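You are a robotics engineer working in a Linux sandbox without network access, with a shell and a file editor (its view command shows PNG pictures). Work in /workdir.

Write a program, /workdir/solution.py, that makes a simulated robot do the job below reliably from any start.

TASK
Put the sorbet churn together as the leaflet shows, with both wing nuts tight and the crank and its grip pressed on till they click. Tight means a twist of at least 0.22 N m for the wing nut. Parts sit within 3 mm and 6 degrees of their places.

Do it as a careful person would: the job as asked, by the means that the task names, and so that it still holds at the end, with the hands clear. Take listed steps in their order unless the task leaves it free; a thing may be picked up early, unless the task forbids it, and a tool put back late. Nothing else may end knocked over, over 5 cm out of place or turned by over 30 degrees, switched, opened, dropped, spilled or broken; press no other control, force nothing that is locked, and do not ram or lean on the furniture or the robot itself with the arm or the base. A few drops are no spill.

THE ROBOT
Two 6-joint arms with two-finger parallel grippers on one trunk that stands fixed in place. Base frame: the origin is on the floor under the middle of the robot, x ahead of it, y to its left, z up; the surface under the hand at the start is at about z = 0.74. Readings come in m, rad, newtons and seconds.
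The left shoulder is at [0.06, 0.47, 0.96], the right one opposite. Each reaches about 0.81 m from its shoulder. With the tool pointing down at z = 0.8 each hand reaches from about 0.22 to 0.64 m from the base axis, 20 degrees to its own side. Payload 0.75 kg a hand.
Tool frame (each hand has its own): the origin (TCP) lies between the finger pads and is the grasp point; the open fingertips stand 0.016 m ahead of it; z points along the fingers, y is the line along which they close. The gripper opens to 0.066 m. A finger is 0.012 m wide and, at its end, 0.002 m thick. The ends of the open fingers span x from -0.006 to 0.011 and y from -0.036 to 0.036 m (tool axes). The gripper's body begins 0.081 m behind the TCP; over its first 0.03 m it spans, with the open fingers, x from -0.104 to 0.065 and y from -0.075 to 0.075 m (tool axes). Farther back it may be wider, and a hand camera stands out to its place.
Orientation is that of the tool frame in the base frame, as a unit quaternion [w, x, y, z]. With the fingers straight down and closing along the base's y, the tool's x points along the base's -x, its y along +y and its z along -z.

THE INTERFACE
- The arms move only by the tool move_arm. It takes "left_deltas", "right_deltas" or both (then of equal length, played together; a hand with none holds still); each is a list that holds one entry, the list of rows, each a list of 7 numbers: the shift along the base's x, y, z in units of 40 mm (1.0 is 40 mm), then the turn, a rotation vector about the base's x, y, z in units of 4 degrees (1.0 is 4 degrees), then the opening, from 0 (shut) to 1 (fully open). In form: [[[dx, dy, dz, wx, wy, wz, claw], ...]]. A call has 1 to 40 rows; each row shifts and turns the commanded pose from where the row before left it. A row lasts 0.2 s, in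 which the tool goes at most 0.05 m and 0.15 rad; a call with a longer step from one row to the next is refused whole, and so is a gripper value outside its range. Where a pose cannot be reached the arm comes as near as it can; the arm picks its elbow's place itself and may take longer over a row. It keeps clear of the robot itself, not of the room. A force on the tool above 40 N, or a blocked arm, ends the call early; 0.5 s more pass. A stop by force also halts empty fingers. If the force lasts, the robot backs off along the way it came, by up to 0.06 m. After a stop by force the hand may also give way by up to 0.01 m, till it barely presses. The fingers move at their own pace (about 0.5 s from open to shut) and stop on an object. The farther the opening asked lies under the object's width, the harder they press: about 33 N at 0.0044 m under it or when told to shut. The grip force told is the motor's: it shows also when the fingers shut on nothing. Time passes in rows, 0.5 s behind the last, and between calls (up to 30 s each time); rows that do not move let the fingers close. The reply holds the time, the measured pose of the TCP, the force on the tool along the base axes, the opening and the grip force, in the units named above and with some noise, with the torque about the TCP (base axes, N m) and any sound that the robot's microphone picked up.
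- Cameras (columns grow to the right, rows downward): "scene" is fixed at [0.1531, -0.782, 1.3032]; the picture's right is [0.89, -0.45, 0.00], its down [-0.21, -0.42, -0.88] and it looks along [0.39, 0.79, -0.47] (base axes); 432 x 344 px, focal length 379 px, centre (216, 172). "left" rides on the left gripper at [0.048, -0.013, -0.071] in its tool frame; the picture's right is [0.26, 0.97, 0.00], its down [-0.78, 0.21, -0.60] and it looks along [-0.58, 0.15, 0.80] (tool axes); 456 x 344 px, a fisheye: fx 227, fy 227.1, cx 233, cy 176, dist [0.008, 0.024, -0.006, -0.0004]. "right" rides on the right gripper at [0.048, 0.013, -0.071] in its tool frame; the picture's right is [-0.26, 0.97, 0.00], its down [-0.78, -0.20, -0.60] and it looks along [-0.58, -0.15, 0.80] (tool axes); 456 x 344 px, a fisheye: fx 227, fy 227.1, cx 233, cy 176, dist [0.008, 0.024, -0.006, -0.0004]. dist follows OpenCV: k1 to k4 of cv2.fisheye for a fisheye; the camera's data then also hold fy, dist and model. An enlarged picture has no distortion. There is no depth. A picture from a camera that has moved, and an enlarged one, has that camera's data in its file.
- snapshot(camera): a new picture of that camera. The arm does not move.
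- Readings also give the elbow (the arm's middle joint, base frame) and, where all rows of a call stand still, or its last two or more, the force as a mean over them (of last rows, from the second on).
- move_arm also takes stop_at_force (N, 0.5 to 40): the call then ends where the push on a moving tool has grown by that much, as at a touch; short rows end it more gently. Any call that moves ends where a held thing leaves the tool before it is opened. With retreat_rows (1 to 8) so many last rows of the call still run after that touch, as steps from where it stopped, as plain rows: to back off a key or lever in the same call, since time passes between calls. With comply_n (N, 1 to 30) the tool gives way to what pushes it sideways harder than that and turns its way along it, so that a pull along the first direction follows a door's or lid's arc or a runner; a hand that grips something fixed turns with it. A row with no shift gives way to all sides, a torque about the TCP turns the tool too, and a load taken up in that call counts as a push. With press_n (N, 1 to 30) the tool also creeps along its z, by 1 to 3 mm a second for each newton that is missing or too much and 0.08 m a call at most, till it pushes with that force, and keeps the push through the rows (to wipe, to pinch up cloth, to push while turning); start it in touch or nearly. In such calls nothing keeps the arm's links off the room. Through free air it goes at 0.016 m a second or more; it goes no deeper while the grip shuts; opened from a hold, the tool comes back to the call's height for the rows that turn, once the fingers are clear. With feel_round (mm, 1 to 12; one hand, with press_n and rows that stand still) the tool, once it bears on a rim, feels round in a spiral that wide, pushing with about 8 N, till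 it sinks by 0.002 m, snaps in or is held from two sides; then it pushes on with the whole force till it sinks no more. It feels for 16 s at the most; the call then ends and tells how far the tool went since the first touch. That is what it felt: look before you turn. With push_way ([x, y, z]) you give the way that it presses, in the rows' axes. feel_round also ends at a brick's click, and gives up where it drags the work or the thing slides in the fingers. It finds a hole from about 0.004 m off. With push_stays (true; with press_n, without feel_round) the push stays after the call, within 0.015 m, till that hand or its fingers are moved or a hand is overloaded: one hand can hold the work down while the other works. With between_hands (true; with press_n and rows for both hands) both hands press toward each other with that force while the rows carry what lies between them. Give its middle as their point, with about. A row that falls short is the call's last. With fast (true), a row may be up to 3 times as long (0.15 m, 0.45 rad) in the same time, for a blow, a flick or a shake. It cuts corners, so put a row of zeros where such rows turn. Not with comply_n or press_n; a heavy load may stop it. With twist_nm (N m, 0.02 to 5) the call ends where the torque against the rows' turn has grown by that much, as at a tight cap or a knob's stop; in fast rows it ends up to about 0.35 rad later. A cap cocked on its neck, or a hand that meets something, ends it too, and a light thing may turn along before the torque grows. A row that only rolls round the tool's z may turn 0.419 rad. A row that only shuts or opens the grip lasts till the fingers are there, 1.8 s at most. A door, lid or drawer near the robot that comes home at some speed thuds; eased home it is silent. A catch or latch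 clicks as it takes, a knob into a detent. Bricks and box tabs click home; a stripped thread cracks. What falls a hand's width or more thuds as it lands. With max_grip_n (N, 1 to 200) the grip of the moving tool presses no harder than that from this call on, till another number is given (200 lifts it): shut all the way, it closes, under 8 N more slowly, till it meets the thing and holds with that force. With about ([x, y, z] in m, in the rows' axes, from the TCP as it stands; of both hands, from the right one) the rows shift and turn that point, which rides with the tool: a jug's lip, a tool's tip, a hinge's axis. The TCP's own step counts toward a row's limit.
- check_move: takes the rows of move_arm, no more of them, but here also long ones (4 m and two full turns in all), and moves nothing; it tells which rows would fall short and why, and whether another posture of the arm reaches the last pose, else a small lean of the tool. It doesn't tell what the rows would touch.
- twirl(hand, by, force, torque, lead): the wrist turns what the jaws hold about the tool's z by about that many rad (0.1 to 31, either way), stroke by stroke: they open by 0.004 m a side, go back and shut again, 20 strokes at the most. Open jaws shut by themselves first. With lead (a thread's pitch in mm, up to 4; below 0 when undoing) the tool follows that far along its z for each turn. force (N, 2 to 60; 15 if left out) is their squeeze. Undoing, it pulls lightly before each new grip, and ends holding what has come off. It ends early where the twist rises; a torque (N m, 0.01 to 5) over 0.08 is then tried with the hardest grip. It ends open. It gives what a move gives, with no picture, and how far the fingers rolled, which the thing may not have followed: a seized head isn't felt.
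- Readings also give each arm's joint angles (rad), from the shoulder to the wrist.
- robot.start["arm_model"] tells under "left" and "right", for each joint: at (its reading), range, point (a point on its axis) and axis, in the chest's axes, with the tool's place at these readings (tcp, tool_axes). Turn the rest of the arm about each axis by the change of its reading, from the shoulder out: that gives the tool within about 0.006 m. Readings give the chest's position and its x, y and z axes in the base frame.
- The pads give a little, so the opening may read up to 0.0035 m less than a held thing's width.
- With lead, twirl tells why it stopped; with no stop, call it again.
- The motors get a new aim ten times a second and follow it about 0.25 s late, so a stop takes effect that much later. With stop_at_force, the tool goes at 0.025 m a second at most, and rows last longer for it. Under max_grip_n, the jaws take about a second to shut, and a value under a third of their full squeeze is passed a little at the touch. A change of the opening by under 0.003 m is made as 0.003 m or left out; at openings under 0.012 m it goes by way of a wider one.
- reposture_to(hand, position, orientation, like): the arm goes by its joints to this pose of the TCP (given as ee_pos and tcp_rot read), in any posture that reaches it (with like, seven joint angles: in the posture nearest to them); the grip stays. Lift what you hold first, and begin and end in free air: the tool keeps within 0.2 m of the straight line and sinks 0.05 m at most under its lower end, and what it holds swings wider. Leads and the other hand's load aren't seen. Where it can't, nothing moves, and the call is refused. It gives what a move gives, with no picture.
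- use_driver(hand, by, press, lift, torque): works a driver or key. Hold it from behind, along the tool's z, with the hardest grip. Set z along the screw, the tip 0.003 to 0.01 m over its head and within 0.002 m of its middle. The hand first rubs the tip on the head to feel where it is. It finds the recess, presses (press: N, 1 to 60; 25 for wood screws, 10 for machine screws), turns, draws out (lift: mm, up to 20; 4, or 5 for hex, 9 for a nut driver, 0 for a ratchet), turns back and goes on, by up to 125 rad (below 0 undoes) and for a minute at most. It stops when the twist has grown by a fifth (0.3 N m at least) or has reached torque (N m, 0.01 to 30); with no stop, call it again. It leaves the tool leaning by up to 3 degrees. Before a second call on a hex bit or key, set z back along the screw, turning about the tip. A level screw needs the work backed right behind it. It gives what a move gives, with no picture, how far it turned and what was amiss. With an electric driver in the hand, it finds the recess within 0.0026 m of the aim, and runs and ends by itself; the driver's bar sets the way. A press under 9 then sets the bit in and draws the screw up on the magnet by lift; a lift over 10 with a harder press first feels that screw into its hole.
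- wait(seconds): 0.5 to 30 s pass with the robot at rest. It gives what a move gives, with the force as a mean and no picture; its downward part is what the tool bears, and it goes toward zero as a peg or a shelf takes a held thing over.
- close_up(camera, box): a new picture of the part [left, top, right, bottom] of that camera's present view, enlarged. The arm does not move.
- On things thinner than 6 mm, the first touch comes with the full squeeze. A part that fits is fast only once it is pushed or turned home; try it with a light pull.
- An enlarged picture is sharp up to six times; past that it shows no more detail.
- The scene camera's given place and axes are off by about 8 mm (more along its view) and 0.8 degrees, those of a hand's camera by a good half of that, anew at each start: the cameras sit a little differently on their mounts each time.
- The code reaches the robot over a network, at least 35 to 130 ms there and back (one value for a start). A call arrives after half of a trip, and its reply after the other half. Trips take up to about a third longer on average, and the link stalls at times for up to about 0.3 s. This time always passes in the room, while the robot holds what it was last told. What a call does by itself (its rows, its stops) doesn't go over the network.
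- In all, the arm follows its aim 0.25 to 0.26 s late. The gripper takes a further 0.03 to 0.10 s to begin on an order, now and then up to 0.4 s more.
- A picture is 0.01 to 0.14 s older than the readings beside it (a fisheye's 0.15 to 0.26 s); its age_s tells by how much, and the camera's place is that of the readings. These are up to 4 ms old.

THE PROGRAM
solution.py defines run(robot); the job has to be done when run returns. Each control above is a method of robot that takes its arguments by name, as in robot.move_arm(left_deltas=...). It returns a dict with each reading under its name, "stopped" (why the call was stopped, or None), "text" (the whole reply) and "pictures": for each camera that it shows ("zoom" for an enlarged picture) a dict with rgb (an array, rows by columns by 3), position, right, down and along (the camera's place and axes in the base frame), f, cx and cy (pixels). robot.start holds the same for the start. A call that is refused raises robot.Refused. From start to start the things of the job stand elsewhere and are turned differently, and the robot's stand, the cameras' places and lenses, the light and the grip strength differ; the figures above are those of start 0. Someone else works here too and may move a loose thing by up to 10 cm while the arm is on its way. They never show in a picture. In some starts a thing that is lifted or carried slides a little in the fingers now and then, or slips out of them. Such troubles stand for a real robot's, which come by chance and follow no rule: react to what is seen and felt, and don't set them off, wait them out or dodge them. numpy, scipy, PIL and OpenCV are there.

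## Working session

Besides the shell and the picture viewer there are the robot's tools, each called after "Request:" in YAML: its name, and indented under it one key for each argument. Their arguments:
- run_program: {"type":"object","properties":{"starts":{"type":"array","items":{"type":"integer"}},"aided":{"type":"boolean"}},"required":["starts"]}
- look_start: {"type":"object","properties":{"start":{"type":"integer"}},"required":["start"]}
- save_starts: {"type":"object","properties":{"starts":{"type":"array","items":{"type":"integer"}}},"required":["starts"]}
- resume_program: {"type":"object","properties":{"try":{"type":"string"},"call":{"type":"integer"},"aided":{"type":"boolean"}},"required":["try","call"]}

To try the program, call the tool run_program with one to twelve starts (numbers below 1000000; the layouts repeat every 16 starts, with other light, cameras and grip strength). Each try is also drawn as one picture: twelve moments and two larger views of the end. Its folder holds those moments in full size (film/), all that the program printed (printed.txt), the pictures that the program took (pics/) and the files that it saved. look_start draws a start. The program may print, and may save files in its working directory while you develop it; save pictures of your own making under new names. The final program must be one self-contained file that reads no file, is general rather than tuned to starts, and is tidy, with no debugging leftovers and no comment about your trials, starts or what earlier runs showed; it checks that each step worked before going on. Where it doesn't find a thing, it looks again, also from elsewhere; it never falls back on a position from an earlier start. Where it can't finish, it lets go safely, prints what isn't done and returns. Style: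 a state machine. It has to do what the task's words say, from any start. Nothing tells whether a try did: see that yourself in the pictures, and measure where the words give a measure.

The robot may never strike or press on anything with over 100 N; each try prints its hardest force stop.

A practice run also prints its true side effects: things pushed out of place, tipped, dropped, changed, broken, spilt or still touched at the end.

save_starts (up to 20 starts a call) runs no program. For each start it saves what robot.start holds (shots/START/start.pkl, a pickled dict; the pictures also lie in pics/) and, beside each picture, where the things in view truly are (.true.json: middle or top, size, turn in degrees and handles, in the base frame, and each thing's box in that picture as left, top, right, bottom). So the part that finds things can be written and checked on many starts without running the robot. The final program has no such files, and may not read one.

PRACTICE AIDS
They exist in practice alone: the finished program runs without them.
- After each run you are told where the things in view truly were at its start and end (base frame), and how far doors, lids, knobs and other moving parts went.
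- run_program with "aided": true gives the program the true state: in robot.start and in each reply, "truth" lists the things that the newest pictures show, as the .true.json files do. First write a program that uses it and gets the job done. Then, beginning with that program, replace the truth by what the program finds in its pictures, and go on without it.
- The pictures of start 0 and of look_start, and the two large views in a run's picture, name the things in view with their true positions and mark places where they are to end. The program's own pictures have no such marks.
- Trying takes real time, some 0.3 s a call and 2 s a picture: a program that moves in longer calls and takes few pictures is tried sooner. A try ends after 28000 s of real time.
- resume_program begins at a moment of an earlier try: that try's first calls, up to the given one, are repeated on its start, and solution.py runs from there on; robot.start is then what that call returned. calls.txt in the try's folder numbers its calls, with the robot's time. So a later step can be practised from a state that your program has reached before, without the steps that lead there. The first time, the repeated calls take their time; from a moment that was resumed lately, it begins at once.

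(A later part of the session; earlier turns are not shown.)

```bash
cd /workdir && cat src/c_vision.py && cat dev/hook.py dev/cfg.py dev/e2.py build.py dev/ed.py dev/off.py
```

```text
# ---------------------------------------------------------------------------------------------------- pictures

TABLE_TINT = np.array([.88, 1.02, 1.1])


def remap(image, uv):
    return cv2.remap(image, uv.astype(np.float32), None, cv2.INTER_LINEAR, borderMode=cv2.BORDER_REPLICATE)


def camera_pose(data):
    return frame(Rotation.from_matrix(np.transpose([data['right'], data['down'], data['along']])).as_matrix(), data['position'])


def white_balance(data):
    """The gains that give the table, which fills most of the view ahead, its usual tint."""
    picture = Picture(data, 1)
    picture.pose = camera_pose(data)
    uv = picture.project(np.array(list(itertools.product(np.arange(.36, .7, .01), np.arange(-.42, .42, .01), [TABLE]))))
    colours = remap(picture.rgb, uv[picture.inside(uv)][None])[0].astype(float)
    colours = colours[(colours.max(1) > 70) & (colours.max(1) < 250)]
    tints, tint = colours / colours.mean(1, keepdims=True), TABLE_TINT
    for spread in (.3, .1, .1, .1):
        tint = np.median(np.r_[[tint], tints[norm(tints - tint) < spread]], 0)
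    return TABLE_TINT / tint


class Picture:
    """One picture of a hand camera: its pose, that pose's covariance (slack) and the fingers in its view."""

    def __init__(self, data, gain):
        self.rgb = np.clip(data['rgb'] * gain, 0, 255).astype(np.uint8)
        self.f, self.lens = data['f'], data.get('dist')
        self.centre = np.array([data['cx'], data['cy']]) - .5
        self.size = np.array(self.rgb.shape[1::-1])
        self.smooth = cv2.GaussianBlur(np.sqrt(self.rgb.astype(np.float32) * 255 + 400), (0, 0), .8)
        h, s, v = np.moveaxis(cv2.cvtColor(cv2.GaussianBlur(self.rgb, (0, 0), .7), cv2.COLOR_RGB2HSV), 2, 0)
        self.colours = np.array([(h > 94) & (h < 116) & (s > 100) & (v > 40), (h > 50) & (h < 90) & (s > 75) & (v > 20),
                                 ((h < 6) | (h > 170)) & (s > 90) & (v > 40), (h > 19) & (h < 40) & (s > 40) & (v > 50),
                                 (h > 5) & (h < 21) & (s > 60) & (v > 25), (s < 50) & (v > 130), s < 90, v < 85])
        self.pose, self.fingers, self.slack = np.eye(4), [], 1e-12 * np.eye(6)

    @property
    def eye(self):
        return self.pose[:3, 3]

    def anchor(self, pose, fit):
        """Corrects the camera's pose by the fit of a thing that is known to stand at pose."""
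        change = pose @ inv(fit.pose)
        self.pose, self.fingers = change @ self.pose, [(shape, change @ finger) for shape, finger in self.fingers]
        self.slack = carried(fit.covariance, self.eye - pose[:3, 3])

    def project(self, points):
        c = (points - self.eye) @ self.pose[:3, :3]
        if self.lens is None:
            return self.centre + self.f * c[..., :2] / np.maximum(c[..., 2:], 1e-4)
        angle = slant(c)
        angle = angle * np.polyval(np.r_[self.lens[::-1], 1], np.minimum(angle ** 2, 3))
        return self.centre + self.f * unit(c[..., :2]) * angle[..., None]

    def inside(self, uv, margin=3):
        shown = np.all((uv > margin) & (uv < self.size - 1 - margin), -1)
        return shown if self.lens is None else shown & (norm(uv - self.centre) < 1.03 * self.f)

    def shows(self, points, others=()):
        """Which points lie in the picture, hidden neither by the fingers nor by other things."""
        shown = self.inside(self.project(points))
        for things, grow in ((self.fingers, 1.2 * MM), (others, .3 * MM)):
            for shape, pose in things:
                shown[shown] = ~shape.hides(pose, self.eye, points[shown], grow)
        return shown

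    def has(self, colour, points):
        """Which of the points are seen in a colour."""
        uv = self.project(points)
        u, v = np.moveaxis(np.clip(uv.round().astype(int), 0, self.size - 1), -1, 0)
        return self.colours[COLOURS.index(colour), v, u] & self.inside(uv)

    def outline(self, shape, pose, others=(), most=500):
        """The shape's visible edge points: places, pixels, normals in the picture, colours and edge numbers."""
        eye = move(inv(pose), self.eye)
        own, direction, colour, edge = shape.edges(eye)
        points = move(pose, own)
        uv = self.project(points)
        along = (self.project(points + 1e-4 * direction @ pose[:3, :3].T) - uv) * 1e4
        k = np.flatnonzero(self.inside(uv) & (norm(along) * norm(points - self.eye) > .2 * self.f))
        cell = (uv[k] // 4).astype(int)
        k = np.sort(k[np.unique((edge[k] * 1000 + cell[:, 0]) * 1000 + cell[:, 1], return_index=True)[1]])
        k = k[shape.strike(eye, own[k])[0] == 1]
        k = k[::1 + len(k) // most]
        k = k[self.shows(points[k], others)]
        return points[k], uv[k], unit(along[k])[:, ::-1] * (1, -1), colour[k], edge[k]

    def peaks(self, uv, normal, colour, reach):
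        """Offsets and strengths of the picture's best edges along each normal, next to the right colour."""
        steps = np.arange(-reach - 3, reach + 4)
        line = uv[:, None] + steps[:, None] * normal[:, None]
        sides = [remap(self.smooth, line + k * normal[:, None, ::-1] * (1, -1)) for k in (-1.5, 0, 1.5)]
        mean = sum(sides) / 3
        rise = norm(mean[:, 3:-1] - mean[:, 1:-3]) / 2
        before, here, after = rise[:, :-2], rise[:, 1:-1], rise[:, 2:]
        across = norm(sides[2] - sides[0])[:, 3:-3] / 3
        clean = np.maximum(here - 1.5 * across - .7, 0) * ((here > before) & (here >= after))
        at = np.clip(line.round().astype(int), 0, self.size - 1)
        match = self.colours[colour[:, None], at[..., 1], at[..., 0]]
        strength = clean / (clean + 5) * (.1 + .9 * (match[:, :-6] | match[:, 3:-3] | match[:, 6:]))
        where = steps[3:-3] + np.clip(.5 * (before - after) / np.minimum(before - 2 * here + after, -1e-6), -1, 1)
        best = np.argsort(-strength, 1)[:, :6]
        return np.take_along_axis(where, best, 1), np.take_along_axis(strength, best, 1)


def carried(covariance, way):
    """The covariance of a pose, told at a point that lies `way` from where it was told."""
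    A = np.eye(6)
    A[:3, 3:] = np.cross(np.eye(3), way).T
    return A @ covariance @ A.T


def doubt(pose, spread, about=None):
    """The covariance of a pose that may be off by spread (three mm, three degrees) in the axes of a frame."""
    about = frame(p=pose[:3, 3]) if about is None else about
    A = np.kron(np.eye(2), about[:3, :3]) * np.multiply(spread, [MM] * 3 + [DEG] * 3)
    return carried(A @ A.T, pose[:3, 3] - about[:3, 3])


class Fit:
    """A shape's pose drawn onto the edges of pictures, from a guess with a covariance and from coarse to fine.

    Each picture may see the shape a little apart from that pose, as far as its slack allows.
    """

    def __init__(self, shape, guess, covariance, pictures, others=(), coarse=3 * MM, fine=.25 * MM):
        self.pose, self.quality, self.count = guess, 0., 0
        prior = np.linalg.inv(block_diag(covariance, *[carried(p.slack, guess[:3, 3] - p.eye) for p in pictures]))
        apart, information = np.zeros((len(pictures), 6)), 0
        shares = np.c_[np.ones(len(pictures)), np.eye(len(pictures))]
        for blur in np.geomspace(coarse, fine, 2 + int(np.log2(coarse / fine))):
            rows = [(np.kron(shares[k], J), *rest) for k, picture in enumerate(pictures)
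                    for J, *rest in self.rows(picture, shape, nudged(self.pose, apart[k]), others, blur)]
            if not rows:
                self.quality = 0.
                break
            J, where, strength, sigma, noise = (np.concatenate(column) for column in zip(*rows))
            step, back = np.zeros(len(prior)), prior @ np.r_[offset(self.pose, guess), -apart.ravel()]
            for _ in range(5):
                near = strength * np.exp(-.5 * ((where - (J @ step)[:, None]) / sigma[:, None]) ** 2)
                total = near.sum(1) + 1e-12
                trust = total / (total + .3)
                weighted = J.T * trust / noise
                information = weighted @ J
                step = np.linalg.solve(information + prior, weighted @ ((near * where).sum(1) / total) + back)
            self.pose, self.quality, self.count = nudged(self.pose, step[:6]), trust.mean(), len(trust)
            apart += step[6:].reshape(-1, 6)
        self.covariance = np.linalg.inv(information + prior)[:6, :6]

    @staticmethod
    def rows(picture, shape, pose, others, blur):
        points, uv, normal, colour, edge = picture.outline(shape, pose, others)
        if len(points) < 8:
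            return []
        scale = picture.f / norm(points - picture.eye)
        sigma = np.clip(blur * scale, .9, 30)
        slope = np.array([((picture.project(points + 1e-5 * e) - uv) * normal).sum(1) * 1e5 for e in np.eye(3)]).T
        noise = sigma ** 2 + np.minimum(np.bincount(edge)[edge], 30) * ((.12 * MM * scale) ** 2 + .02)
        return [(np.c_[slope, np.cross(points - pose[:3, 3], slope)],
                 *picture.peaks(uv, normal, colour, int(2.5 * np.median(sigma)) + 2), sigma, noise)]


# ------------------------------------------------------------------------------------------------------ search

class Chart:
    """Pictures laid out as top views of a piece of the table at any height, to slide templates over."""
    STEP, LEVEL, COARSE = 2 * MM, 6 * MM, 4

    def __init__(self, pictures, low, high):
        self.pictures, self.layers, self.looks = pictures, {}, {}
        self.low = np.array(low, float)
        self.cells = np.ceil((high - self.low) / self.STEP / self.COARSE).astype(int) * self.COARSE
        axes = [self.low[k] + self.STEP * (np.arange(0, self.cells[k], self.COARSE) + (self.COARSE - 1) / 2) for k in range(2)]
        self.grid = np.stack(np.meshgrid(*axes, [TABLE], indexing='ij'), -1).reshape(len(axes[0]), -1, 3)

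    def views(self, level):
        """Each picture with the pixels of the cells at a level, and how much it counts there."""
        points = self.grid + UP * level * self.LEVEL
        if level not in self.looks:
            self.looks[level] = [p.shows(points.reshape(-1, 3)).reshape(points.shape[:2]) for p in self.pictures]
        for picture, shown in zip(self.pictures, self.looks[level]):
            if shown.any():
                steep = np.maximum(unit(picture.eye - points)[..., 2], 0) ** 2
                weight = cv2.erode(np.float32(shown * steep), np.ones((2, 2)))
                yield picture, *(cv2.resize(np.float32(a), self.cells[::-1]) for a in (picture.project(points), weight))

    def layer(self, level, channel):
        """The pictures' mean at a level: of a colour, or of the edges (channels -1, -2: their doubled angle)."""
        if (level, channel) not in self.layers:
            channels = (channel,) if channel >= 0 else (-1, -2)
            total, weights = np.zeros((len(channels), *self.cells), np.float32), np.full(self.cells, .05, np.float32)
            for picture, uv, weight in self.views(level):
                if channel >= 0:
                    total += weight * remap(np.float32(picture.colours[channel]), uv)
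                else:
                    view = cv2.GaussianBlur(remap(picture.smooth, uv), (0, 0), .6)
                    gx, gy = (cv2.Sobel(view, -1, k, 1 - k) / 8 for k in range(2))
                    xx, yy, xy = (cv2.transform(a * b, np.ones((1, 3))) for a, b in ((gx, gx), (gy, gy), (gx, gy)))
                    total += np.array([xx - yy, 2 * xy]) * weight / (xx + yy + 40)
                weights += weight
            for c, values in zip(channels, total / weights):
                self.layers[level, c] = values
        return self.layers[level, channel]

    def template(self, shape, rest):
        """Points of a resting shape that show from above: level edges with their normals, and colours."""
        eye = move(inv(rest), UP * 9)
        own, direction, _, _ = shape.edges(eye)
        points, direction = move(rest, own), direction @ rest[:3, :3].T
        k = np.flatnonzero((shape.strike(eye, own)[0] == 1) & (abs(direction[:, 2]) < .5))
        k = k[np.argsort(-points[k, 2].round(3), kind='stable')]
        angle = heading(direction) + np.pi / 2
        cells = np.c_[points[k, :2] // (1.2 * self.STEP), np.round(2 * angle[k] / np.pi) % 2]
        k = np.sort(k[np.unique(cells, axis=0, return_index=True)[1]])
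        k = k[::1 + len(k) // 90]
        tops, colours = shape.from_above(rest, shape.radius / 14)
        bright = np.flatnonzero(colours < COLOURS.index('metal'))
        bright = bright[::1 + len(bright) // 40]
        return points[k], angle[k], tops[bright], colours[bright]

    def match(self, cells, yaw, edges, normals, tops, colours):
        """How well a template, turned by yaw, fits at each of the cells (flat indices)."""
        def under(points):
            steps = (move(turn('z', yaw), points) / (self.STEP, self.STEP, self.LEVEL)).round().astype(int)
            return [(level, cells + (i * self.cells[1] + j)) for i, j, level in steps]

        score = sum(np.float32(w) * self.layer(level, channel).take(at, mode='clip')
                    for (level, at), a in zip(under(edges), 2 * (normals + yaw))
                    for channel, w in ((-1, np.cos(a)), (-2, np.sin(a)))) / len(edges)
        if len(tops):
            shares = (self.layer(level, c).take(at, mode='clip') for (level, at), c in zip(under(tops), colours))
            score = (score + .2) * (.2 + .8 * sum(shares) / len(tops))
        return score

    def places(self):
        return self.low + self.STEP * np.moveaxis(np.indices(self.cells), 0, -1)

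    def find(self, shape, rest, yaws, count, allowed=True):
        """The best places of a resting shape, as (score, pose)."""
        template = self.template(shape, rest)
        sparse = [column[::1 + len(column) // n] for column, n in zip(template, (14, 14, 8, 8))]
        lattice = np.flatnonzero((np.indices(self.cells) % 2 == 0).all(0) & allowed)
        around = (np.arange(-1, 2)[:, None] * self.cells[1] + np.arange(-1, 2)).ravel()
        best, turned, found = np.full(self.cells, -9, np.float32), np.zeros(self.cells, np.float32), []
        for yaw in yaws if len(lattice) else ():
            likely = lattice[np.argsort(-self.match(lattice, yaw, *sparse))[:600]]
            cells = np.unique(likely[:, None] + around).clip(0, best.size - 1)
            score = self.match(cells, yaw, *template)
            better = score > best.flat[cells]
            best.flat[cells[better]], turned.flat[cells[better]] = score[better], yaw
        while len(found) < count and best.max() > 0:
            cell = np.unravel_index(best.argmax(), best.shape)
            found.append((best[cell], shift(*self.low + self.STEP * np.array(cell), TABLE) @ turn('z', turned[cell]) @ rest))
            cv2.circle(best, (int(cell[1]), int(cell[0])), int(min(.6 * shape.radius, .025) / self.STEP), -9, -1)
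        return found

    def front(self, nearest):
        """Where the table begins: the last long straight edge before the nearest thing that stands on it."""
        x, y = np.moveaxis(self.places(), -1, 0)
        strength = self.layer(0, -1)[:, abs(y[0]) < .45].mean(1) * (x[:, 0] < nearest) * (x[:, 0] > nearest - .09)
        edges = x[strength > max(.15, .7 * strength.max()), 0]
        return edges.max() if len(edges) else nearest

    def bare(self):
        """The cells where the pictures show the table itself."""
        votes = np.zeros(self.cells, np.float32)
        for picture, uv, weight in self.views(0):
            colour = cv2.blur(remap(picture.rgb, uv), (3, 3)).astype(np.float32)
            bright = colour.mean(2) + 1
            tint = colour / bright[..., None] - TABLE_TINT
            like = (norm(tint) < .11) & (tint[..., 1] - tint[..., 0] > -.065) & (bright > 60)
            votes += weight * np.where(like, 1, -.25)
        return cv2.medianBlur(np.uint8(votes > .05), 7) > 0


# ------------------------------------------------------------------------------------------------- calibration

class Calibration:
    """How an arm's joints and its camera's mount differ from what the robot tells."""
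    SPREAD = np.r_[np.array([1, 1, 1.2, 2.5, 2.5, 2.5]) * DEG, [3 * MM] * 3, [.5 * DEG] * 3]

    def __init__(self, hand, told_mount):
        self.hand, self.told_mount = hand, told_mount
        self.set(np.zeros(12))

    def set(self, errors):
        self.errors, self.mount = errors, nudged(self.told_mount, errors[6:])

    def true(self, read):
        """The true pose of the tool for a pose that is read."""
        return forward(self.hand, inverse(self.hand, read) + self.errors[:6])


def calibrate(sightings, tub):
    """Sets the arms' errors from each one's views of the tub: (read pose, tub in the camera's frame, whitening)."""
    stacked = {arm: [np.array(column) for column in zip(*views)] for arm, views in sightings.items() if views}

    def apply(x):
        for k, arm in enumerate(stacked):
            arm.set(x[3 + 12 * k:15 + 12 * k] * Calibration.SPREAD)
        return nudged(tub, np.array([x[0], x[1], 0, 0, 0, 10 * x[2]]) * MM)

    def misfit(x):
        pose = apply(x)
        return np.concatenate([(whiten @ offset(seen, inv(arm.true(read) @ arm.mount) @ pose)[..., None]).ravel()
                               for arm, (read, seen, whiten) in stacked.items()] + [x[3:]])

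    start = np.concatenate([np.zeros(3)] + [arm.errors / Calibration.SPREAD for arm in stacked])
    return apply(least_squares(misfit, start, loss='soft_l1', f_scale=2, max_nfev=12).x)
# ---- development harness
import pickle as _pk, os as _os, sys as _sys, time as _time
np.set_printoptions(precision=1, suppress=True, linewidth=200)
class Tap:
    def __init__(s, rb):
        s.rb=rb; s.n=0; s.start=rb.start; s.Refused=rb.Refused; s.truth=rb.start.get('truth'); s.log=open('log.txt','a',buffering=1); s.r=rb.start
    def __getattr__(s, name):
        def call(**kw):
            s.n+=1
            r=getattr(s.rb,name)(**kw)
            if r.get('truth'): s.truth=r['truth']
            if 'clock' in r and 'left_ee_pos' in r:
                s.r=r
                extra=[l for l in r['text'].split('\n') if l and not l.startswith(('left_','right_','chest','clock','left joint','right joint'))]
                h=kw.get('hand') or ('left' if 'left_deltas' in kw else 'right')
                o={k:v for k,v in kw.items() if 'deltas' not in k}
                if name!='wait' or extra:
                    rows=np.array(kw.get(h+'_deltas',[[[0]*7]])[0])
                    L(f"#{s.n} t{r['clock']:.0f} {name[:4]} {h[0]} {o or ''} n{len(rows)} d{rows[:,:3].sum(0)*40} p{np.array(r[h+'_ee_pos'])*1e3} F{r[h+'_wrist_force']} T{r[h+'_wrist_torque'][2]} q{r[h+'_joint angles'][-1]:.2f} gap{r[h+'_finger_gap']*1e3:.1f} {[e[:260] for e in extra] or ''}")
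            return r
        return call
def L(*a): print(*a,file=_tap.log)
def fmt(v): return np.r_[v[:3]/MM,v[3:]/DEG]
_fit0=Fit.__init__;_nfit=[0]
def _fit(s,shape,guess,cov,pictures,others=(),*a,**k):
    _fit0(s,shape,guess,cov,pictures,others,*a,**k)
    name=[n for n,v in SHAPES.items() if v is shape];name=name[0] if name else 'whole';_nfit[0]+=1
    L(f"  fit{_nfit[0]} #{_tap.n} {name} q{s.quality:.2f} n{s.count} d{fmt(offset(guess,s.pose))} sd{fmt(np.sqrt(np.diag(s.covariance)))} at{s.pose[:3,3]/MM} y{heading(s.pose[:,0])/DEG:.1f}")
    ims=[]
    for p in pictures[:2]:
        im=p.rgb.copy()
        for u in p.outline(shape,s.pose,others)[1]: cv2.circle(im,(int(u[0]*16),int(u[1]*16)),10,(255,0,255),-1,cv2.LINE_AA,4)
        ims.append(cv2.copyMakeBorder(im,0,max(0,456-im.shape[0]),0,0,0)[:456])
    if ims: cv2.imwrite(f'fits/{_nfit[0]:03d}_{name}.jpg',np.hstack(ims)[...,::-1])
    if DUMP and name not in('tub','whole'):
        _pk.dump((name,guess,cov,s.pose,[(p.rgb,p.f,p.lens,p.centre,p.pose,[m for _,m in p.fingers],p.slack) for p in pictures],[([n for n,v in SHAPES.items() if v is a][0],b) for a,b in others],a,k),open(f'fits/{_nfit[0]:03d}.pkl','wb'))
Fit.__init__=_fit;DUMP=1
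class _P(_pk.Pickler):
    def persistent_id(s,o):
        if o is _tap: return 'robot'
        if isinstance(o,Kind): return 'K'+o.name
        if isinstance(o,Shape): return 'S'+([n for n,v in SHAPES.items() if v is o]+['finger'])[0]
        if isinstance(o,type) and o.__module__==__name__: return 'C'+o.__name__
class _U(_pk.Unpickler):
    def persistent_load(s,k): return _tap if k=='robot' else KINDS[k[1:]] if k[0]=='K' else SHAPES.get(k[1:],FINGER) if k[0]=='S' else globals()[k[1:]]
def checkpoint(job,tag):
    _P(open(f'ck/{_tap.n}.pkl','wb'),2).dump(job);L(f'== {tag} #{_tap.n} cpu{_time.process_time():.0f}')
def begin(robot):
    global _tap
    for d in('fits','ck'): _os.makedirs(d,exist_ok=True)
    _tap=Tap(robot)
    if robot.start['clock']>0:
        t,n=open('/workdir/resume.txt').read().split();_tap.n=int(n)
        return _tap,_U(open(f'/workdir/runs/{t}/ck/{n}.pkl','rb')).load()
    return _tap,None
TN={'churn tub':'tub','churn can':'can','cold pack':'pack','dasher':'dasher','can lid':'lid','churn bridge':'bridge','brass bush':'bush','wing nut':'nut','crank':'crank','crank grip':'grip'}
def truths(name=None): return [(TN[t['name']],t['centre'],t['yaw'],t['tilt']) for t in _tap.truth or [] if t['name'] in TN and name in(None,TN[t['name']])]
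def showmap(b,name='map.png'):
    r=b.room();im=np.dstack([np.clip((r.heights-TABLE)*900,0,255)]*3).astype(np.uint8);im[b.bare&(r.heights<TABLE+.001)]=(0,90,0)
    cv2.imwrite(name,im[60:290,60:420][::-1,::-1])

_line0=Arm.line
def _line(s,pose,*a,**k):
    q0=s.q;l0=s.lead.copy();r=_line0(s,pose,*a,**k)
    L(f"     miss{fmt(s.miss(pose))} want{(inverse(s.hand,pose)-q0)[:3]/DEG} got{(s.q-q0)[:3]/DEG} lead{l0[:3]/DEG}>{s.lead[:3]/DEG}");return r
Arm.line=_line
_l0=Lost.__init__
Lost.__init__=lambda s,p,*a: Trouble.__init__(s,p) if isinstance(p,str) else _l0(s,p,*a)

_chk=Churn.check
def _check(s,part,g):
    _chk(s,part,g);t=sorted(truths(part.name),key=lambda t:norm(t[1]-part.middle))[:1]
    L(f"  CHECK {part.name} miss{fmt(s.miss(part))} mid{part.middle/MM} tub{s.tub.pose[:2,3]/MM} y{heading(s.tub.pose[:,0])/DEG:.1f} truth{t}{truths('tub')}")
Churn.check=_check
_st=Job.step
def _step(s):
    t,st=s.trouble,s.state;_st(s)
    if s.trouble is not t:
        L('  TROUBLE',st,s.trouble)
        if not isinstance(s.trouble,Trouble):
            import traceback;L(''.join(traceback.format_exception(s.trouble)))
Job.step=_step
def stop(job): return sum(job.mishaps.values())>7
def after(job,robot):
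    b=job.churn
    if any(a.load for a in b.arms.values()) or not _os.getcwd().endswith('start2'): return
    a=b.use('right');nut=[n for n in b.named('nut') if n.fitted][0]
    a.claw=WING_ROOM/OPEN;t=b.nut_grasp(a,nut,1);b.travel(a,inverse('right',raised(t,.04)));a.reach(raised(t,.015));b.sight_nut(a,nut)
    a.settle(b.nut_grasp(a,nut,1));a.grip(0)
    for k in range(24):
        a.roll(.06 if k<12 else .1)
        if k%2: a.look();L([t for t in truths('nut')],truths('tub'))
    a.grip(WING_ROOM);b.sight_nut(a,nut);L(truths('nut'))
exec(open('/workdir/dev/hook.py').read())
def run(robot):
    robot,job=begin(robot)
    job=job or Job(robot)
    cfg=dict(globals());exec(open('/workdir/dev/cfg.py').read(),cfg)
    b=job.churn
    try:
        cfg.get('prep',lambda job:0)(job)
        while job.state:
            m=job.move
            checkpoint(job,job.state+(f' {m.part.name} {m.hand} cost{m.cost:.1f} lean{slant(-(m.part.pose@m.grasp)[:3,2])/DEG:.0f}/{slant(-(m.pose@m.grasp)[:3,2])/DEG:.0f} {m.part.pose[:2,3]/MM}->{m.pose[:2,3]/MM}' if job.state=='pick' else ''))
            if cfg['stop'](job): break
            job.step()
    except Exception as e:
        import traceback;L(traceback.format_exc());print('CRASH',job.state,repr(e),[(f.name,f.lineno) for f in traceback.extract_tb(e.__traceback__)][-3:])
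    if 'after' in cfg:
        try: cfg['after'](job,robot)
        except Exception as e:
            import traceback;L(traceback.format_exc());print('CRASH after',repr(e))
    if b.bare is not None: showmap(b)
import glob,sys
s=''.join(open(f).read() for f in sorted(glob.glob('/workdir/src/*.py')))
open('/workdir/dev/prog.py','w').write(s)
if len(sys.argv)>1:
    open('/workdir/solution.py','w').write(s+('' if sys.argv[1]=='final' else '\n\n'+open('/workdir/dev/'+sys.argv[1]+'.py').read()))
print(s.count('\n'),'lines')
def sub(f,a,b,n=1):
    f=f if '/' in f else [x for x in __import__('glob').glob('/workdir/src/*.py') if x.split('/')[-1][0]==f][0]
    s=open(f).read(); assert a in s,(f,a); open(f,'w').write(s.replace(a,b,n))
def between(f,a,b,new):
    f=[x for x in __import__('glob').glob('/workdir/src/*.py') if x.split('/')[-1][0]==f][0]
    s=open(f).read(); i=s.index(a); j=s.index(b,i+1) if b else len(s); open(f,'w').write(s[:i]+new+s[j:])
# offline: load checkpoints
import pickle,sys,os
exec(open('/workdir/dev/prog.py').read())
np.set_printoptions(precision=1, suppress=True, linewidth=200)
def fmt(v): return np.r_[v[:3]/MM,v[3:]/DEG]
class _U(pickle.Unpickler):
    def persistent_load(s,k): return None if k=='robot' else KINDS[k[1:]] if k[0]=='K' else SHAPES.get(k[1:],FINGER) if k[0]=='S' else globals()[k[1:]]
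def ck(t,n): return _U(open(f'/workdir/runs/{t}/ck/{n}.pkl','rb')).load()
def top(chart):
    tot=0;w=1e-3
    for p,uv,we in chart.views(0): tot=tot+remap(p.rgb,uv)*we[...,None];w=w+we
    return (tot/w[...,None]).astype(np.uint8)
def dump(t,n):
    name,guess,cov,pose,ps,others,a,k=pickle.load(open(f'/workdir/runs/{t}/fits/{n:03d}.pkl','rb'))
    pics=[]
    for rgb,f,lens,centre,P,fing,*rest in ps:
        p=Picture(dict(rgb=rgb,f=f,dist=lens,cx=centre[0]+.5,cy=centre[1]+.5),1);p.pose=P
        p.fingers=[(BODY if i==4 else FINGER,m) for i,m in enumerate(fing)]
        if rest: p.slack=rest[0]
        pics.append(p)
    return name,guess,cov,pose,pics,[(SHAPES[n],m) for n,m in others]
def draw(pic,items,scale=1,others=()):
    im=cv2.resize(pic.rgb,None,fx=scale,fy=scale,interpolation=cv2.INTER_CUBIC)
    for i,(s,M) in enumerate(items):
        for u in (pic.outline(s,M,[a for j,a in enumerate(items) if j!=i]+list(others),3000)[1]+.5)*scale-.5: cv2.circle(im,(int(u[0]*16),int(u[1]*16)),10,(255,0,255),-1,cv2.LINE_AA,4)
    return im
def sheet(ims,cols=3,f='/workdir/v/a.png'):
    h,w=max(i.shape[0] for i in ims),max(i.shape[1] for i in ims)
    ims=[cv2.copyMakeBorder(i,0,h-i.shape[0],0,w-i.shape[1],0) for i in ims];ims+=[ims[0]*0]*(-len(ims)%cols)
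    cv2.imwrite(f,np.vstack([np.hstack(ims[i:i+cols]) for i in range(0,len(ims),cols)])[...,::-1])
_l0=Lost.__init__
Lost.__init__=lambda s,p,*a: Trouble.__init__(s,p) if isinstance(p,str) else _l0(s,p,*a)
```

```bash
cd /workdir && for k in 0 1 2 3 4 5 6 7 10 13; do echo "--- $k"; grep -n "TROUBLE\|^==" runs/040_start$k/log.txt | grep -B1 TROUBLE | grep -v '^--' | cut -c1-150 | head -20; done; cat dev/lg.sh dev/m.py dev/sim.py
```

```text
--- 0
511:== check #343 cpu55
518:  TROUBLE check the pack is beside its place
599:== check #391 cpu57
606:  TROUBLE check the pack is beside its place
937:== check #580 cpu71
944:  TROUBLE check the pack is beside its place
1324:== insert #778 cpu88
1325:  TROUBLE insert the bush cannot be brought to its place as it is held
1441:== screw #836 cpu97
1464:  TROUBLE screw the nut is not where it was
1630:== insert #952 cpu111
1684:  TROUBLE insert the nut does not go in
1690:== insert #985 cpu116
1703:  TROUBLE insert the tub is not where it was
1717:== insert #1004 cpu122
1740:  TROUBLE insert something is in the way of the right hand
--- 1
833:== check #544 cpu76
839:  TROUBLE check the pack is beside its place
1178:== pick bush right cost0.2 lean10/10 [ 450.3 -294.4]->[422.8 -90.9] #748 cpu91
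1182:  TROUBLE pick the bush is not where it was
1430:== check #939 cpu105
1433:  TROUBLE check the tub is not where it was
1630:== check #1102 cpu116
1635:  TROUBLE check the nut is beside its place
1656:== insert #1117 cpu118
1660:  TROUBLE insert the tub is not where it was
1752:== check #1173 cpu127
1756:  TROUBLE check the crank is not where it was
1845:== check #1219 cpu138
1850:  TROUBLE check the grip is not where it was
1869:== choose #1240 cpu142
1870:  TROUBLE choose no hand can move the grip
--- 2
138:== pick can right cost3.0 lean0/0 [291.6 -96.7]->[ 562. -438.] #117 cpu40
151:  TROUBLE pick the can has slipped out of the fingers
152:== recover #126 cpu40
163:  TROUBLE recover the can is not where it was
166:== pick can right cost3.0 lean0/0 [ 291.8 -101.7]->[ 562. -438.] #137 cpu43
179:  TROUBLE pick the can has slipped out of the fingers
180:== recover #146 cpu43
191:  TROUBLE recover the can is not where it was
613:== check #419 cpu75
619:  TROUBLE check the pack is beside its place
1205:== pick nut right cost0.0 lean0/0 [ 484.1 -384.9]->[291.4  -8.5] #755 cpu104
1206:  TROUBLE pick a move was refused: row 8 steps farther than a row can; nothing moved
1374:== check #892 cpu111
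1377:  TROUBLE check the tub is not where it was
1431:== screw #931 cpu118
1457:  TROUBLE screw the nut is not where it was
1458:== recover #947 cpu119
1539:  TROUBLE recover a move was refused: row 10 steps farther than a row can; nothing moved
1541:== choose #1016 cpu129
1660:  TROUBLE choose the nut is not to be found
--- 3
1:== survey #0 cpu1
30:  TROUBLE survey the right arm could not be calibrated
32:== survey #28 cpu5
91:  TROUBLE survey the left arm could not be calibrated
93:== survey #102 cpu12
121:  TROUBLE survey the right arm could not be calibrated
125:== survey #130 cpu15
152:  TROUBLE survey the right arm could not be calibrated
156:== survey #157 cpu19
181:  TROUBLE survey the right arm could not be calibrated
183:== survey #181 cpu21
208:  TROUBLE survey the right arm could not be calibrated
210:== survey #205 cpu24
237:  TROUBLE survey the right arm could not be calibrated
239:== survey #231 cpu27
265:  TROUBLE survey the right arm could not be calibrated
--- 4
591:== check #380 cpu61
597:  TROUBLE check the pack is beside its place
668:== check #424 cpu63
674:  TROUBLE check the pack is beside its place
692:== insert #438 cpu65
693:  TROUBLE insert the pack cannot be brought to its place as it is held
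1497:== choose #935 cpu108
1498:  TROUBLE choose no hand can move the nut
1500:== choose #935 cpu108
1501:  TROUBLE choose no hand can move the nut
1503:== choose #935 cpu108
1504:  TROUBLE choose no hand can move the nut
1506:== choose #935 cpu108
1507:  TROUBLE choose no hand can move the nut
1509:== choose #935 cpu108
1510:  TROUBLE choose no hand can move the nut
--- 5
537:== check #350 cpu59
544:  TROUBLE check the pack is beside its place
564:== insert #364 cpu61
574:  TROUBLE insert something is in the way of the right hand
594:== insert #373 cpu63
606:  TROUBLE insert something is in the way of the right hand
612:== insert #383 cpu63
624:  TROUBLE insert something is in the way of the right hand
664:== insert #415 cpu65
676:  TROUBLE insert something is in the way of the right hand
682:== insert #426 cpu66
692:  TROUBLE insert something is in the way of the right hand
698:== insert #435 cpu67
710:  TROUBLE insert something is in the way of the right hand
750:== insert #467 cpu69
762:  TROUBLE insert something is in the way of the right hand
--- 6
172:== pick lid right cost3.0 lean0/0 [ 477.4 -186.8]->[ 578. -294.] #140 cpu44
173:  TROUBLE pick a move was refused: row 6 steps farther than a row can; nothing moved
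719:== check #454 cpu68
726:  TROUBLE check the pack is beside its place
1449:== check #880 cpu100
1453:  TROUBLE check the tub is not where it was
--- 7
1294:== check #803 cpu108
1298:  TROUBLE check the tub is not where it was
1497:== check #949 cpu118
1501:  TROUBLE check the tub is not where it was
--- 10
546:== check #365 cpu74
553:  TROUBLE check the pack is beside its place
734:== insert #468 cpu80
735:  TROUBLE insert a move was refused: row 21 steps farther than a row can; nothing moved
894:== check #556 cpu86
901:  TROUBLE check the pack is beside its place
1026:== insert #624 cpu91
1106:  TROUBLE insert the dasher does not go in
1126:== insert #666 cpu96
1151:  TROUBLE insert the dasher does not go in
1212:== check #715 cpu99
1218:  TROUBLE check the dasher is not where it was
1219:== recover #718 cpu100
1358:  TROUBLE recover the dasher is not to be found
1360:== choose #818 cpu128
1429:  TROUBLE choose the dasher is not to be found
--- 13
659:== insert #440 cpu76
661:  TROUBLE insert a move was refused: row 19 steps farther than a row can; nothing moved
740:== check #488 cpu78
746:  TROUBLE check the pack is beside its place
769:== insert #505 cpu79
770:  TROUBLE insert the pack cannot be brought to its place as it is held
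804:== insert #529 cpu81
805:  TROUBLE insert the pack cannot be brought to its place as it is held
808:== insert #530 cpu81
809:  TROUBLE insert the pack cannot be brought to its place as it is held
1259:== insert #792 cpu105
1261:  TROUBLE insert a move was refused: row 1 steps farther than a row can; nothing moved
1395:== check #914 cpu109
1398:  TROUBLE check the tub is not where it was
1563:== check #1055 cpu120
1566:  TROUBLE check the tub is not where it was
# lg.sh run from-pattern [to]  : log without calls (with 'to': with calls)
f=$(ls -d /workdir/runs/$1* | head -1)/log.txt
if [ -z "$3" ]; then sed -n "/$2/,\$p" $f | grep -v '^#\|== choose\|== draw_tub\|^ *miss'; else sed -n "/$2/,/$3/p" $f; fi | sed "s/'stops so far[^']*'//; s/ \[\]//" | sed 's/ want.*//; s/ sd\[[^]]*\]//; s/  */ /g; s/\[ /[/g; s/ \]/]/g; s/ cpu[0-9]*//; s/ move / /; s/-0\. /0 /g; s/\. / /g; s/\.\]/]/g; s/, / /g' | awk '/^ miss/{printf "%s",$0;next}{printf "\n%s",$0}END{print ""}' | cut -c1-${W:-190}
import cv2,numpy as np,glob,sys
ims=[];run=sys.argv[1]
for n in map(int,sys.argv[2:]):
    im=cv2.imread(glob.glob(f'/workdir/runs/{run}*/fits/{n:03d}_*.jpg')[0])
    for k in range(0,im.shape[1],456): ims.append(cv2.putText(im[:,k:k+456].copy(),str(n),(3,14),0,.5,(0,255,255)))
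cols=min(len(ims),3 if len(ims) in(5,6,9) else 4);ims+=[ims[0]*0]*(-len(ims)%cols)
cv2.imwrite('/workdir/v/a.png',np.vstack([np.hstack(ims[i:i+cols]) for i in range(0,len(ims),cols)]))
# planning-only simulation on the 16 layouts
exec(open('/workdir/dev/off.py').read())
import json,time,traceback
TN={'churn tub':'tub','churn can':'can','cold pack':'pack','dasher':'dasher','can lid':'lid','churn bridge':'bridge','brass bush':'bush','wing nut':'nut','crank':'crank','crank grip':'grip'}
def things(s):
    D={}
    for c in('scene','left','right'):
        for t in json.load(open(f'/workdir/shots/{s}/pics/000_{c}.true.json'))['things']: D[t['name']+str(t['centre'])]=t
    return list(D.values())
class Rb:
    def __init__(s,n): s.start=pickle.load(open(f'/workdir/shots/{n}/start.pkl','rb'))
def play(s,aims,**o): s.aim=aims[-1];s.read=aims[-1] if not s.load or s.load.part.name!='tub' else aims[-1]; s.gap=s.claw*OPEN if s.claw else s.want;s.force=np.zeros(3);return {'stopped':None,'text':''}
Arm.play=play
Arm.follow=lambda s,path,speed,**o: s.play(s.reading(path[-1:]))
Arm.is_free=lambda s:None
Arm.spin=lambda s,a:None
_take=Handler.take
def take(s,arm,part,grasp,width): arm.want=width;_take(s,arm,part,grasp,width)
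Handler.take=take
Handler.sight=lambda *a,**k:None
Handler.feel=lambda *a,**k:None
Churn.gauge_load=lambda *a,**k:None
def draw_(s,hand,grasp,poses):
    arm=s.use(hand);s.take(arm,s.tub,grasp,.011);arm.play(poses[-1:]@grasp);s.release(arm);s.tub.put(poses[-1]);s.aim(arm,s.tub.middle,.3,np.array([-.4,-.4*SIDE[hand],1]));LOG.append(f'draw{hand[0]}{len(poses)}e{inverse(hand,poses@grasp)[:,2].min():.2f}')
Handler.draw=draw_
def build(n,rng):
    job=Job(Rb(n));b=job.churn
    for t in things(n):
        nm=TN.get(t['name'])
        if not nm: continue
        K=KINDS[nm];y=t['yaw']*DEG;rest=K.usual[0]
        if nm=='crank': rest=K.usual[rng.integers(1,3)] if t['tilt']>45 else K.usual[0]
        if nm=='pack': y-=np.pi/2
        if nm=='dasher': y+=-np.pi/2-heading(rest[:,2])
        if nm in('grip','crank'): y=rng.uniform(0,7)
        P=turn('z',y)@rest;m=move(P,K.shape.middle);P=shift(t['centre'][0]-m[0],t['centre'][1]-m[1],TABLE)@P
        [p for p in b.named(nm) if p.pose is None][0].put(P)
    fp=np.concatenate([p.skin for p in b.standing()]);b.front=min(fp[:,0].min()-.02,.335);x,y=np.moveaxis(Room.PLACES,-1,0)
    far=max(fp[fp[:,1]<-.03,0].max()+.02,b.front+.42)
    un=np.uint8(((abs(x-b.front-.2)<.115)&(abs(y-min(-.555,fp[:,1].min()-.125))<.1))|((x>far)&(abs(y+.2)<.24))|(x>b.front+.56)|(y<-.72))
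    b.ground=b.with_robot(TABLE-.002+un*np.minimum(.02+1.6*cv2.distanceTransform(un,cv2.DIST_L2,3)*Room.STEP,.27))
    b.bare=(un==0)&(x>b.front)&(y<fp[:,1].max()+.02)
    for p in b.missing(): p.fitted=True;p.put(shift(5,5,0))
    b.parts=[p for p in b.parts if not p.fitted]
    job.state='choose';return job
def SQ(c,P): return min((frame(turn('z',heading(c.tub.pose[:,0])+a)[:3,:3],P[:3,3]) for a in both(np.pi/2)),key=lambda M:norm(move(M,(PIN,0,0))-SHOULDER['right']))
def let_go(s):
    arm=s.churn.arms[s.move.hand];s.churn.release(arm);s.move.part.put(s.move.pose);s.move.part.fitted=True;s.move.part.name=='crank' and s.move.part.put(SQ(s.churn,s.move.part.pose));return 'choose'
def ins(s):
    arm=s.churn.arms[s.move.hand];c=s.churn;s.move=s.move._replace(pose=c.choose_seat(arm));c.hover(arm,raised(s.move.pose@inv(arm.load.pose),SEATS[s.move.part.name].entry*MM+CLEAR));arm.line(s.move.pose@inv(arm.load.pose));return let_go(s)
Job.insert=ins
if __name__=='__main__':
  for n in ([int(a) for a in sys.argv[1:]] or range(16)):
    job=build(n%16,np.random.default_rng(n));LOG=[];t=time.process_time()
    try:
        for _ in range(150):
            if job.state=='finish': break
            if job.state=='pick':
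                m=job.move;LOG.append(f"{m.part.name[:2]}{m.hand[0].upper()}{slant(-(m.part.pose@m.grasp)[:3,2])/DEG:.0f}{'>' if m.is_goal else '_'}{slant(-(m.pose@m.grasp)[:3,2])/DEG:.0f}")
            job.state=getattr(job,job.state)()
    except Exception as e:
        LOG.append('!!'+job.state+' '+repr(e))
        if not isinstance(e,Trouble): traceback.print_exc()
    print(n,f'{time.process_time()-t:.0f}s',' '.join(LOG),flush=True)
```

```bash
cd /workdir && grep -n "^== screw\|^== insert\|^== pick nut" runs/040_start*/log.txt | grep -A2 "pick nut" | grep -v "^--" | cut -c1-120 | grep screw; W=170 sh dev/lg.sh 040_start7 '== screw' '== check' | head -60
```

```text
runs/040_start0/log.txt:1441:== screw #836 cpu97
runs/040_start1/log.txt:1314:== screw #840 cpu102
runs/040_start1/log.txt:1533:== screw #1009 cpu114
runs/040_start13/log.txt:1463:== screw #960 cpu119
runs/040_start2/log.txt:1267:== screw #794 cpu109
runs/040_start2/log.txt:1431:== screw #931 cpu118
runs/040_start4/log.txt:1377:== screw #834 cpu104
runs/040_start6/log.txt:1320:== screw #774 cpu98
runs/040_start6/log.txt:1511:== screw #918 cpu107
runs/040_start7/log.txt:1154:== screw #699 cpu105
runs/040_start7/log.txt:1366:== screw #846 cpu115

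== screw #699
#700 t864 r {'press_n': 3 'push_way': [0 0 -1]} n5 d[0 0 0] p[275.5 -8.7 953.6] F[-1.9 -3.9 7.5] T0.0 q-0.01 gap18.8
#701 t868 r {'twist_nm': 0.15 'press_n': 3 'push_way': [0 0 -1]} n11 d[0 0 0] p[275.2 -9.9 952.9] F[-4.5 -9.5 0.2] T0.03 q3.00 gap18.8
#702 t869 r n1 d[0 0 0] p[275.5 -9 952.8] F[-1.4 -3.4 1.7] T0.01 q3.01 gap51.8
#703 t870 wait r {'seconds': 0.5} n1 d[0 0 0] p[275.6 -8.9 952.8] F[-0.2 -4.8 0.9] T0.01 q3.01 gap51.8
 fit302 #704 nut q0.52 n246 d[0 -3.6 -1 0 -0.2 1.1] at[285.1 -17.9 929.1] y-103.5
#705 t873 r n8 d[0 0 0] p[275.3 -8.3 952.7] F[-5.5 -10.1 -1.4] T0.02 q-0.16 gap51.8
#706 t873 r n1 d[-0.6 -2.2 18.7] p[277.3 -8.7 959.9] F[9.7 19.3 1.4] T0.0 q-0.17 gap51.8 miss[-2.8 -2.1 -8.3 -0.8 0.3 -0.1]
#707 t874 r n1 d[-2.8 -2 -14.6] p[274.5 -11.8 951.6] F[6.6 11.4 2.5] T0.04 q-0.17 gap51.8 miss[0 1 -0.1 -0.1 0.1 -0.2]
#708 t875 r n1 d[0 0 0] p[274.2 -12.2 951.1] F[-3.5 -7.9 -0.5] T-0.05 q-0.17 gap18.2
#709 t878 r {'twist_nm': 0.12} n11 d[0 0 0] p[271.6 -8.8 950.5] F[5.6 12.4 -0.6] T0.08 q2.99 gap18.2
#710 t879 r n1 d[0 0 0] p[271.8 -9.1 950.4] F[6.8 13.0 1.0] T-0.01 q3.00 gap52.1
#711 t880 wait r {'seconds': 0.5} n1 d[0 0 0] p[271.8 -9.3 950.4] F[6.3 12.6 -0.3] T0.05 q3.00 gap52.1
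 fit303 #712 nut q0.53 n243 d[-4 -2.7 -0.3 0 -0.4 2.4] at[281.1 -20.6 928.8] y77.6
#713 t882 r n8 d[0 0 0] p[271.5 -11.7 950] F[-0.5 -1.5 -4.0] T-0.03 q-0.17 gap52.1
#714 t883 r n1 d[0.8 -2.5 10.2] p[271.8 -12.7 955.8] F[8.4 17.9 2.2] T0.0 q-0.19 gap52.1 miss[-1.3 -0.8 -4.6 -0.5 0.4 -0.3]
#715 t884 r n1 d[-2.6 -0.3 -15] p[270.1 -13.4 953.5] F[1.8 2.7 3.4] T0.05 q-0.18 gap52.1 miss[0.4 -0.1 -2.2 -0.3 -0.1 -0.1]
#716 t885 r n1 d[0 0 0] p[270.5 -14 952] F[-0.3 -2.9 2.4] T-0.02 q-0.18 gap18.8
#717 t889 r {'twist_nm': 0.12} n11 d[0 0 0] p[269.5 -12.2 951.3] F[0.4 1.5 0.5] T0.02 q3.00 gap18.8
#718 t890 r n1 d[0 0 0] p[269.2 -13 951.2] F[-1.6 -2.7 -0.9] T-0.01 q3.01 gap51.8
#719 t891 wait r {'seconds': 0.5} n1 d[0 0 0] p[269.2 -13.1 951.2] F[-2.0 -3.2 0.0] T-0.01 q3.01 gap51.8
 fit304 #720 nut q0.55 n242 d[-1.6 -1.4 -1 0 -0.1 -0.2] at[279.5 -21.9 927.8] y-105.1
#721 t894 r n8 d[0 0 0] p[269.4 -13.9 952.1] F[-1.0 -1.7 -0.4] T0.0 q-0.13 gap51.8
#722 t895 r n1 d[0 0 0] p[269.2 -13.8 952] F[-3.1 -4.9 0.7] T0.01 q-0.13 gap18.8
#723 t899 r {'twist_nm': 0.12} n11 d[0 0 0] p[269.4 -13.3 951.3] F[2.4 5.1 1.9] T0.07 q2.99 gap18.8
#724 t900 r n1 d[0 0 0] p[269.4 -13.4 951.2] F[3.0 5.3 2.9] T0.01 q3.00 gap51.8
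#725 t901 wait r {'seconds': 0.5} n1 d[0 0 0] p[269.4 -13.5 951] F[1.4 4.4 2.7] T0.08 q3.00 gap51.8
 fit305 #726 nut q0.55 n239 d[-0.1 -0.3 -0.8 -0.1 0.1 0.3] at[279.4 -22.2 927] y76.6
#727 t903 r n8 d[0 0 0] p[269.3 -14.1 950.9] F[-2.1 -1.8 -1.5] T-0.02 q-0.15 gap51.8
#728 t904 r n1 d[0 0 0] p[269.4 -13.9 950.6] F[5.3 10.1 5.4] T-0.01 q-0.15 gap18.8
#729 t908 r {'twist_nm': 0.12} n11 d[0 0 0] p[269 -13.2 950.1] F[-1.3 0.4 -0.2] T0.01 q3.00 gap18.8
#730 t909 r n1 d[0 0 0] p[268.5 -15.1 950.2] F[-1.8 -5.2 -0.8] T-0.03 q3.00 gap51.8
#731 t910 wait r {'seconds': 0.5} n1 d[0 0 0] p[268.6 -15.1 950.2] F[-2.0 -5.1 -0.9] T-0.02 q3.00 gap51.8
 fit306 #732 nut q0.55 n242 d[-0.1 -0.3 -0.5 0.1 0.1 0.1] at[279.3 -22.5 926.5] y-103.7
#733 t913 r n8 d[0 0 0] p[269.5 -14.3 949.8] F[3.9 6.8 3.2] T0.02 q-0.15 gap51.8
#734 t914 r n1 d[-0.4 -1 12.3] p[270 -14.8 953.3] F[8.5 18.2 0.9] T0.01 q-0.16 gap51.8 miss[-1.2 -0.6 -4.4 -0.4 0.2 -0.1]
#735 t915 r n1 d[-1.6 -0.5 -12.2] p[269.3 -15.9 950.5] F[2.4 6.7 0.3] T0.01 q-0.17 gap51.8 miss[-0.5 0.4 -1.6 -0.1 0.3 -0.4]
#736 t916 r n1 d[0 0 0] p[268.8 -16.5 949.6] F[3.3 6.1 2.5] T0.01 q-0.17 gap18.5
#737 t920 r {'twist_nm': 0.12} n11 d[0 0 0] p[267 -13.1 949.4] F[4.1 8.5 0.3] T0.06 q3.00 gap18.2
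#738 t921 r n1 d[0 0 0] p[266.2 -14.8 949.3] F[-0.4 0.4 -0.6] T-0.03 q3.00 gap52.1
#739 t922 wait r {'seconds': 0.5} n1 d[0 0 0] p[266.2 -14.8 949.3] F[0.2 -0.1 -0.4] T-0.01 q3.00 gap52.1
 fit307 #740 nut q0.54 n231 d[-3.1 -1.9 -0.4 0 -0.1 1.8] at[276.2 -24.3 926.1] y76.7
#741 t925 r n8 d[0 0 0] p[266.2 -15.6 949] F[-0.1 1.7 0.0] T-0.04 q-0.15 gap52.1
#742 t925 r n1 d[0.3 -2 9.5] p[266.4 -16.6 950.4] F[9.0 17.6 1.6] T0.02 q-0.16 gap52.1 miss[-0.8 -0.7 -1.9 -0.2 0 0]
#743 t926 r n1 d[0 0 0] p[265.9 -17.4 951.3] F[7.9 17.7 0.7] T0.0 q-0.17 gap18.8
#744 t931 r {'twist_nm': 0.12} n11 d[0 0 0] p[264.7 -16.6 951.1] F[-1.6 -0.5 -6.1] T0.02 q3.00 gap18.8
#745 t932 r n1 d[0 0 0] p[266.7 -18.7 951.3] F[1.0 3.1 -5.8] T0.01 q3.00 gap51.8
#746 t933 wait r {'seconds': 0.5} n1 d[0 0 0] p[266.8 -18.6 951.7] F[1.7 3.3 -4.8] T0.02 q3.00 gap51.8
 fit308 #747 nut q0.55 n242 d[-1.7 -1.7 -0.5 0.1 0 -0] at[274.5 -26.1 925.6] y-104.5
#748 t935 r n8 d[0 0 0] p[267.5 -18.5 952.8] F[0.6 0.7 -4.6] T0.01 q-0.13 gap51.8
#749 t936 r n1 d[-4 -0.4 -4.8] p[266 -18.4 950.5] F[7.7 15.3 1.6] T0.01 q-0.15 gap51.8 miss[-2.1 -0.7 -2.5 -0.2 0.1 -0.3]
#750 t937 r n1 d[-2.1 -0.7 -2.5] p[263.9 -19.2 945.1] F[7.4 14.7 1.4] T0.06 q-0.15 gap51.8 miss[0 0.1 3 0 -0.3 -0.2]
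#751 t938 r n1 d[0 0 0] p[263.8 -19.3 945.2] F[4.4 9.4 0.1] T0.02 q-0.15 gap18.8
#752 t942 r {'twist_nm': 0.12} n11 d[0 0 0] p[261.3 -18.9 944.7] F[2.2 7.6 -0.8] T0.04 q3.01 gap18.8
#753 t943 r n1 d[0 0 0] p[261.3 -18.9 944.9] F[2.2 6.2 -3.6] T0.0 q3.01 gap51.8
#754 t944 wait r {'seconds': 0.5} n1 d[0 0 0] p[261.4 -19 945.1] F[2.5 6.2 -3.8] T0.05 q3.01 gap51.8
 fit309 #755 nut q0.53 n251 d[-3.2 -2.8 -0.6 0 -0.3 0.2] at[271.3 -28.9 925.1] y75.1
#756 t947 r n8 d[0 0 0] p[261.2 -19.5 945.9] F[2.0 2.5 -3.4] T-0.01 q-0.12 gap51.8
#757 t947 r n1 d[1.1 -3.7 1.4] p[262.4 -20.9 946] F[8.7 16.6 -1.1] T0.02 q-0.13 gap51.8 miss[-1.7 -1.1 1.5 0.1 -0.1 -0]
```

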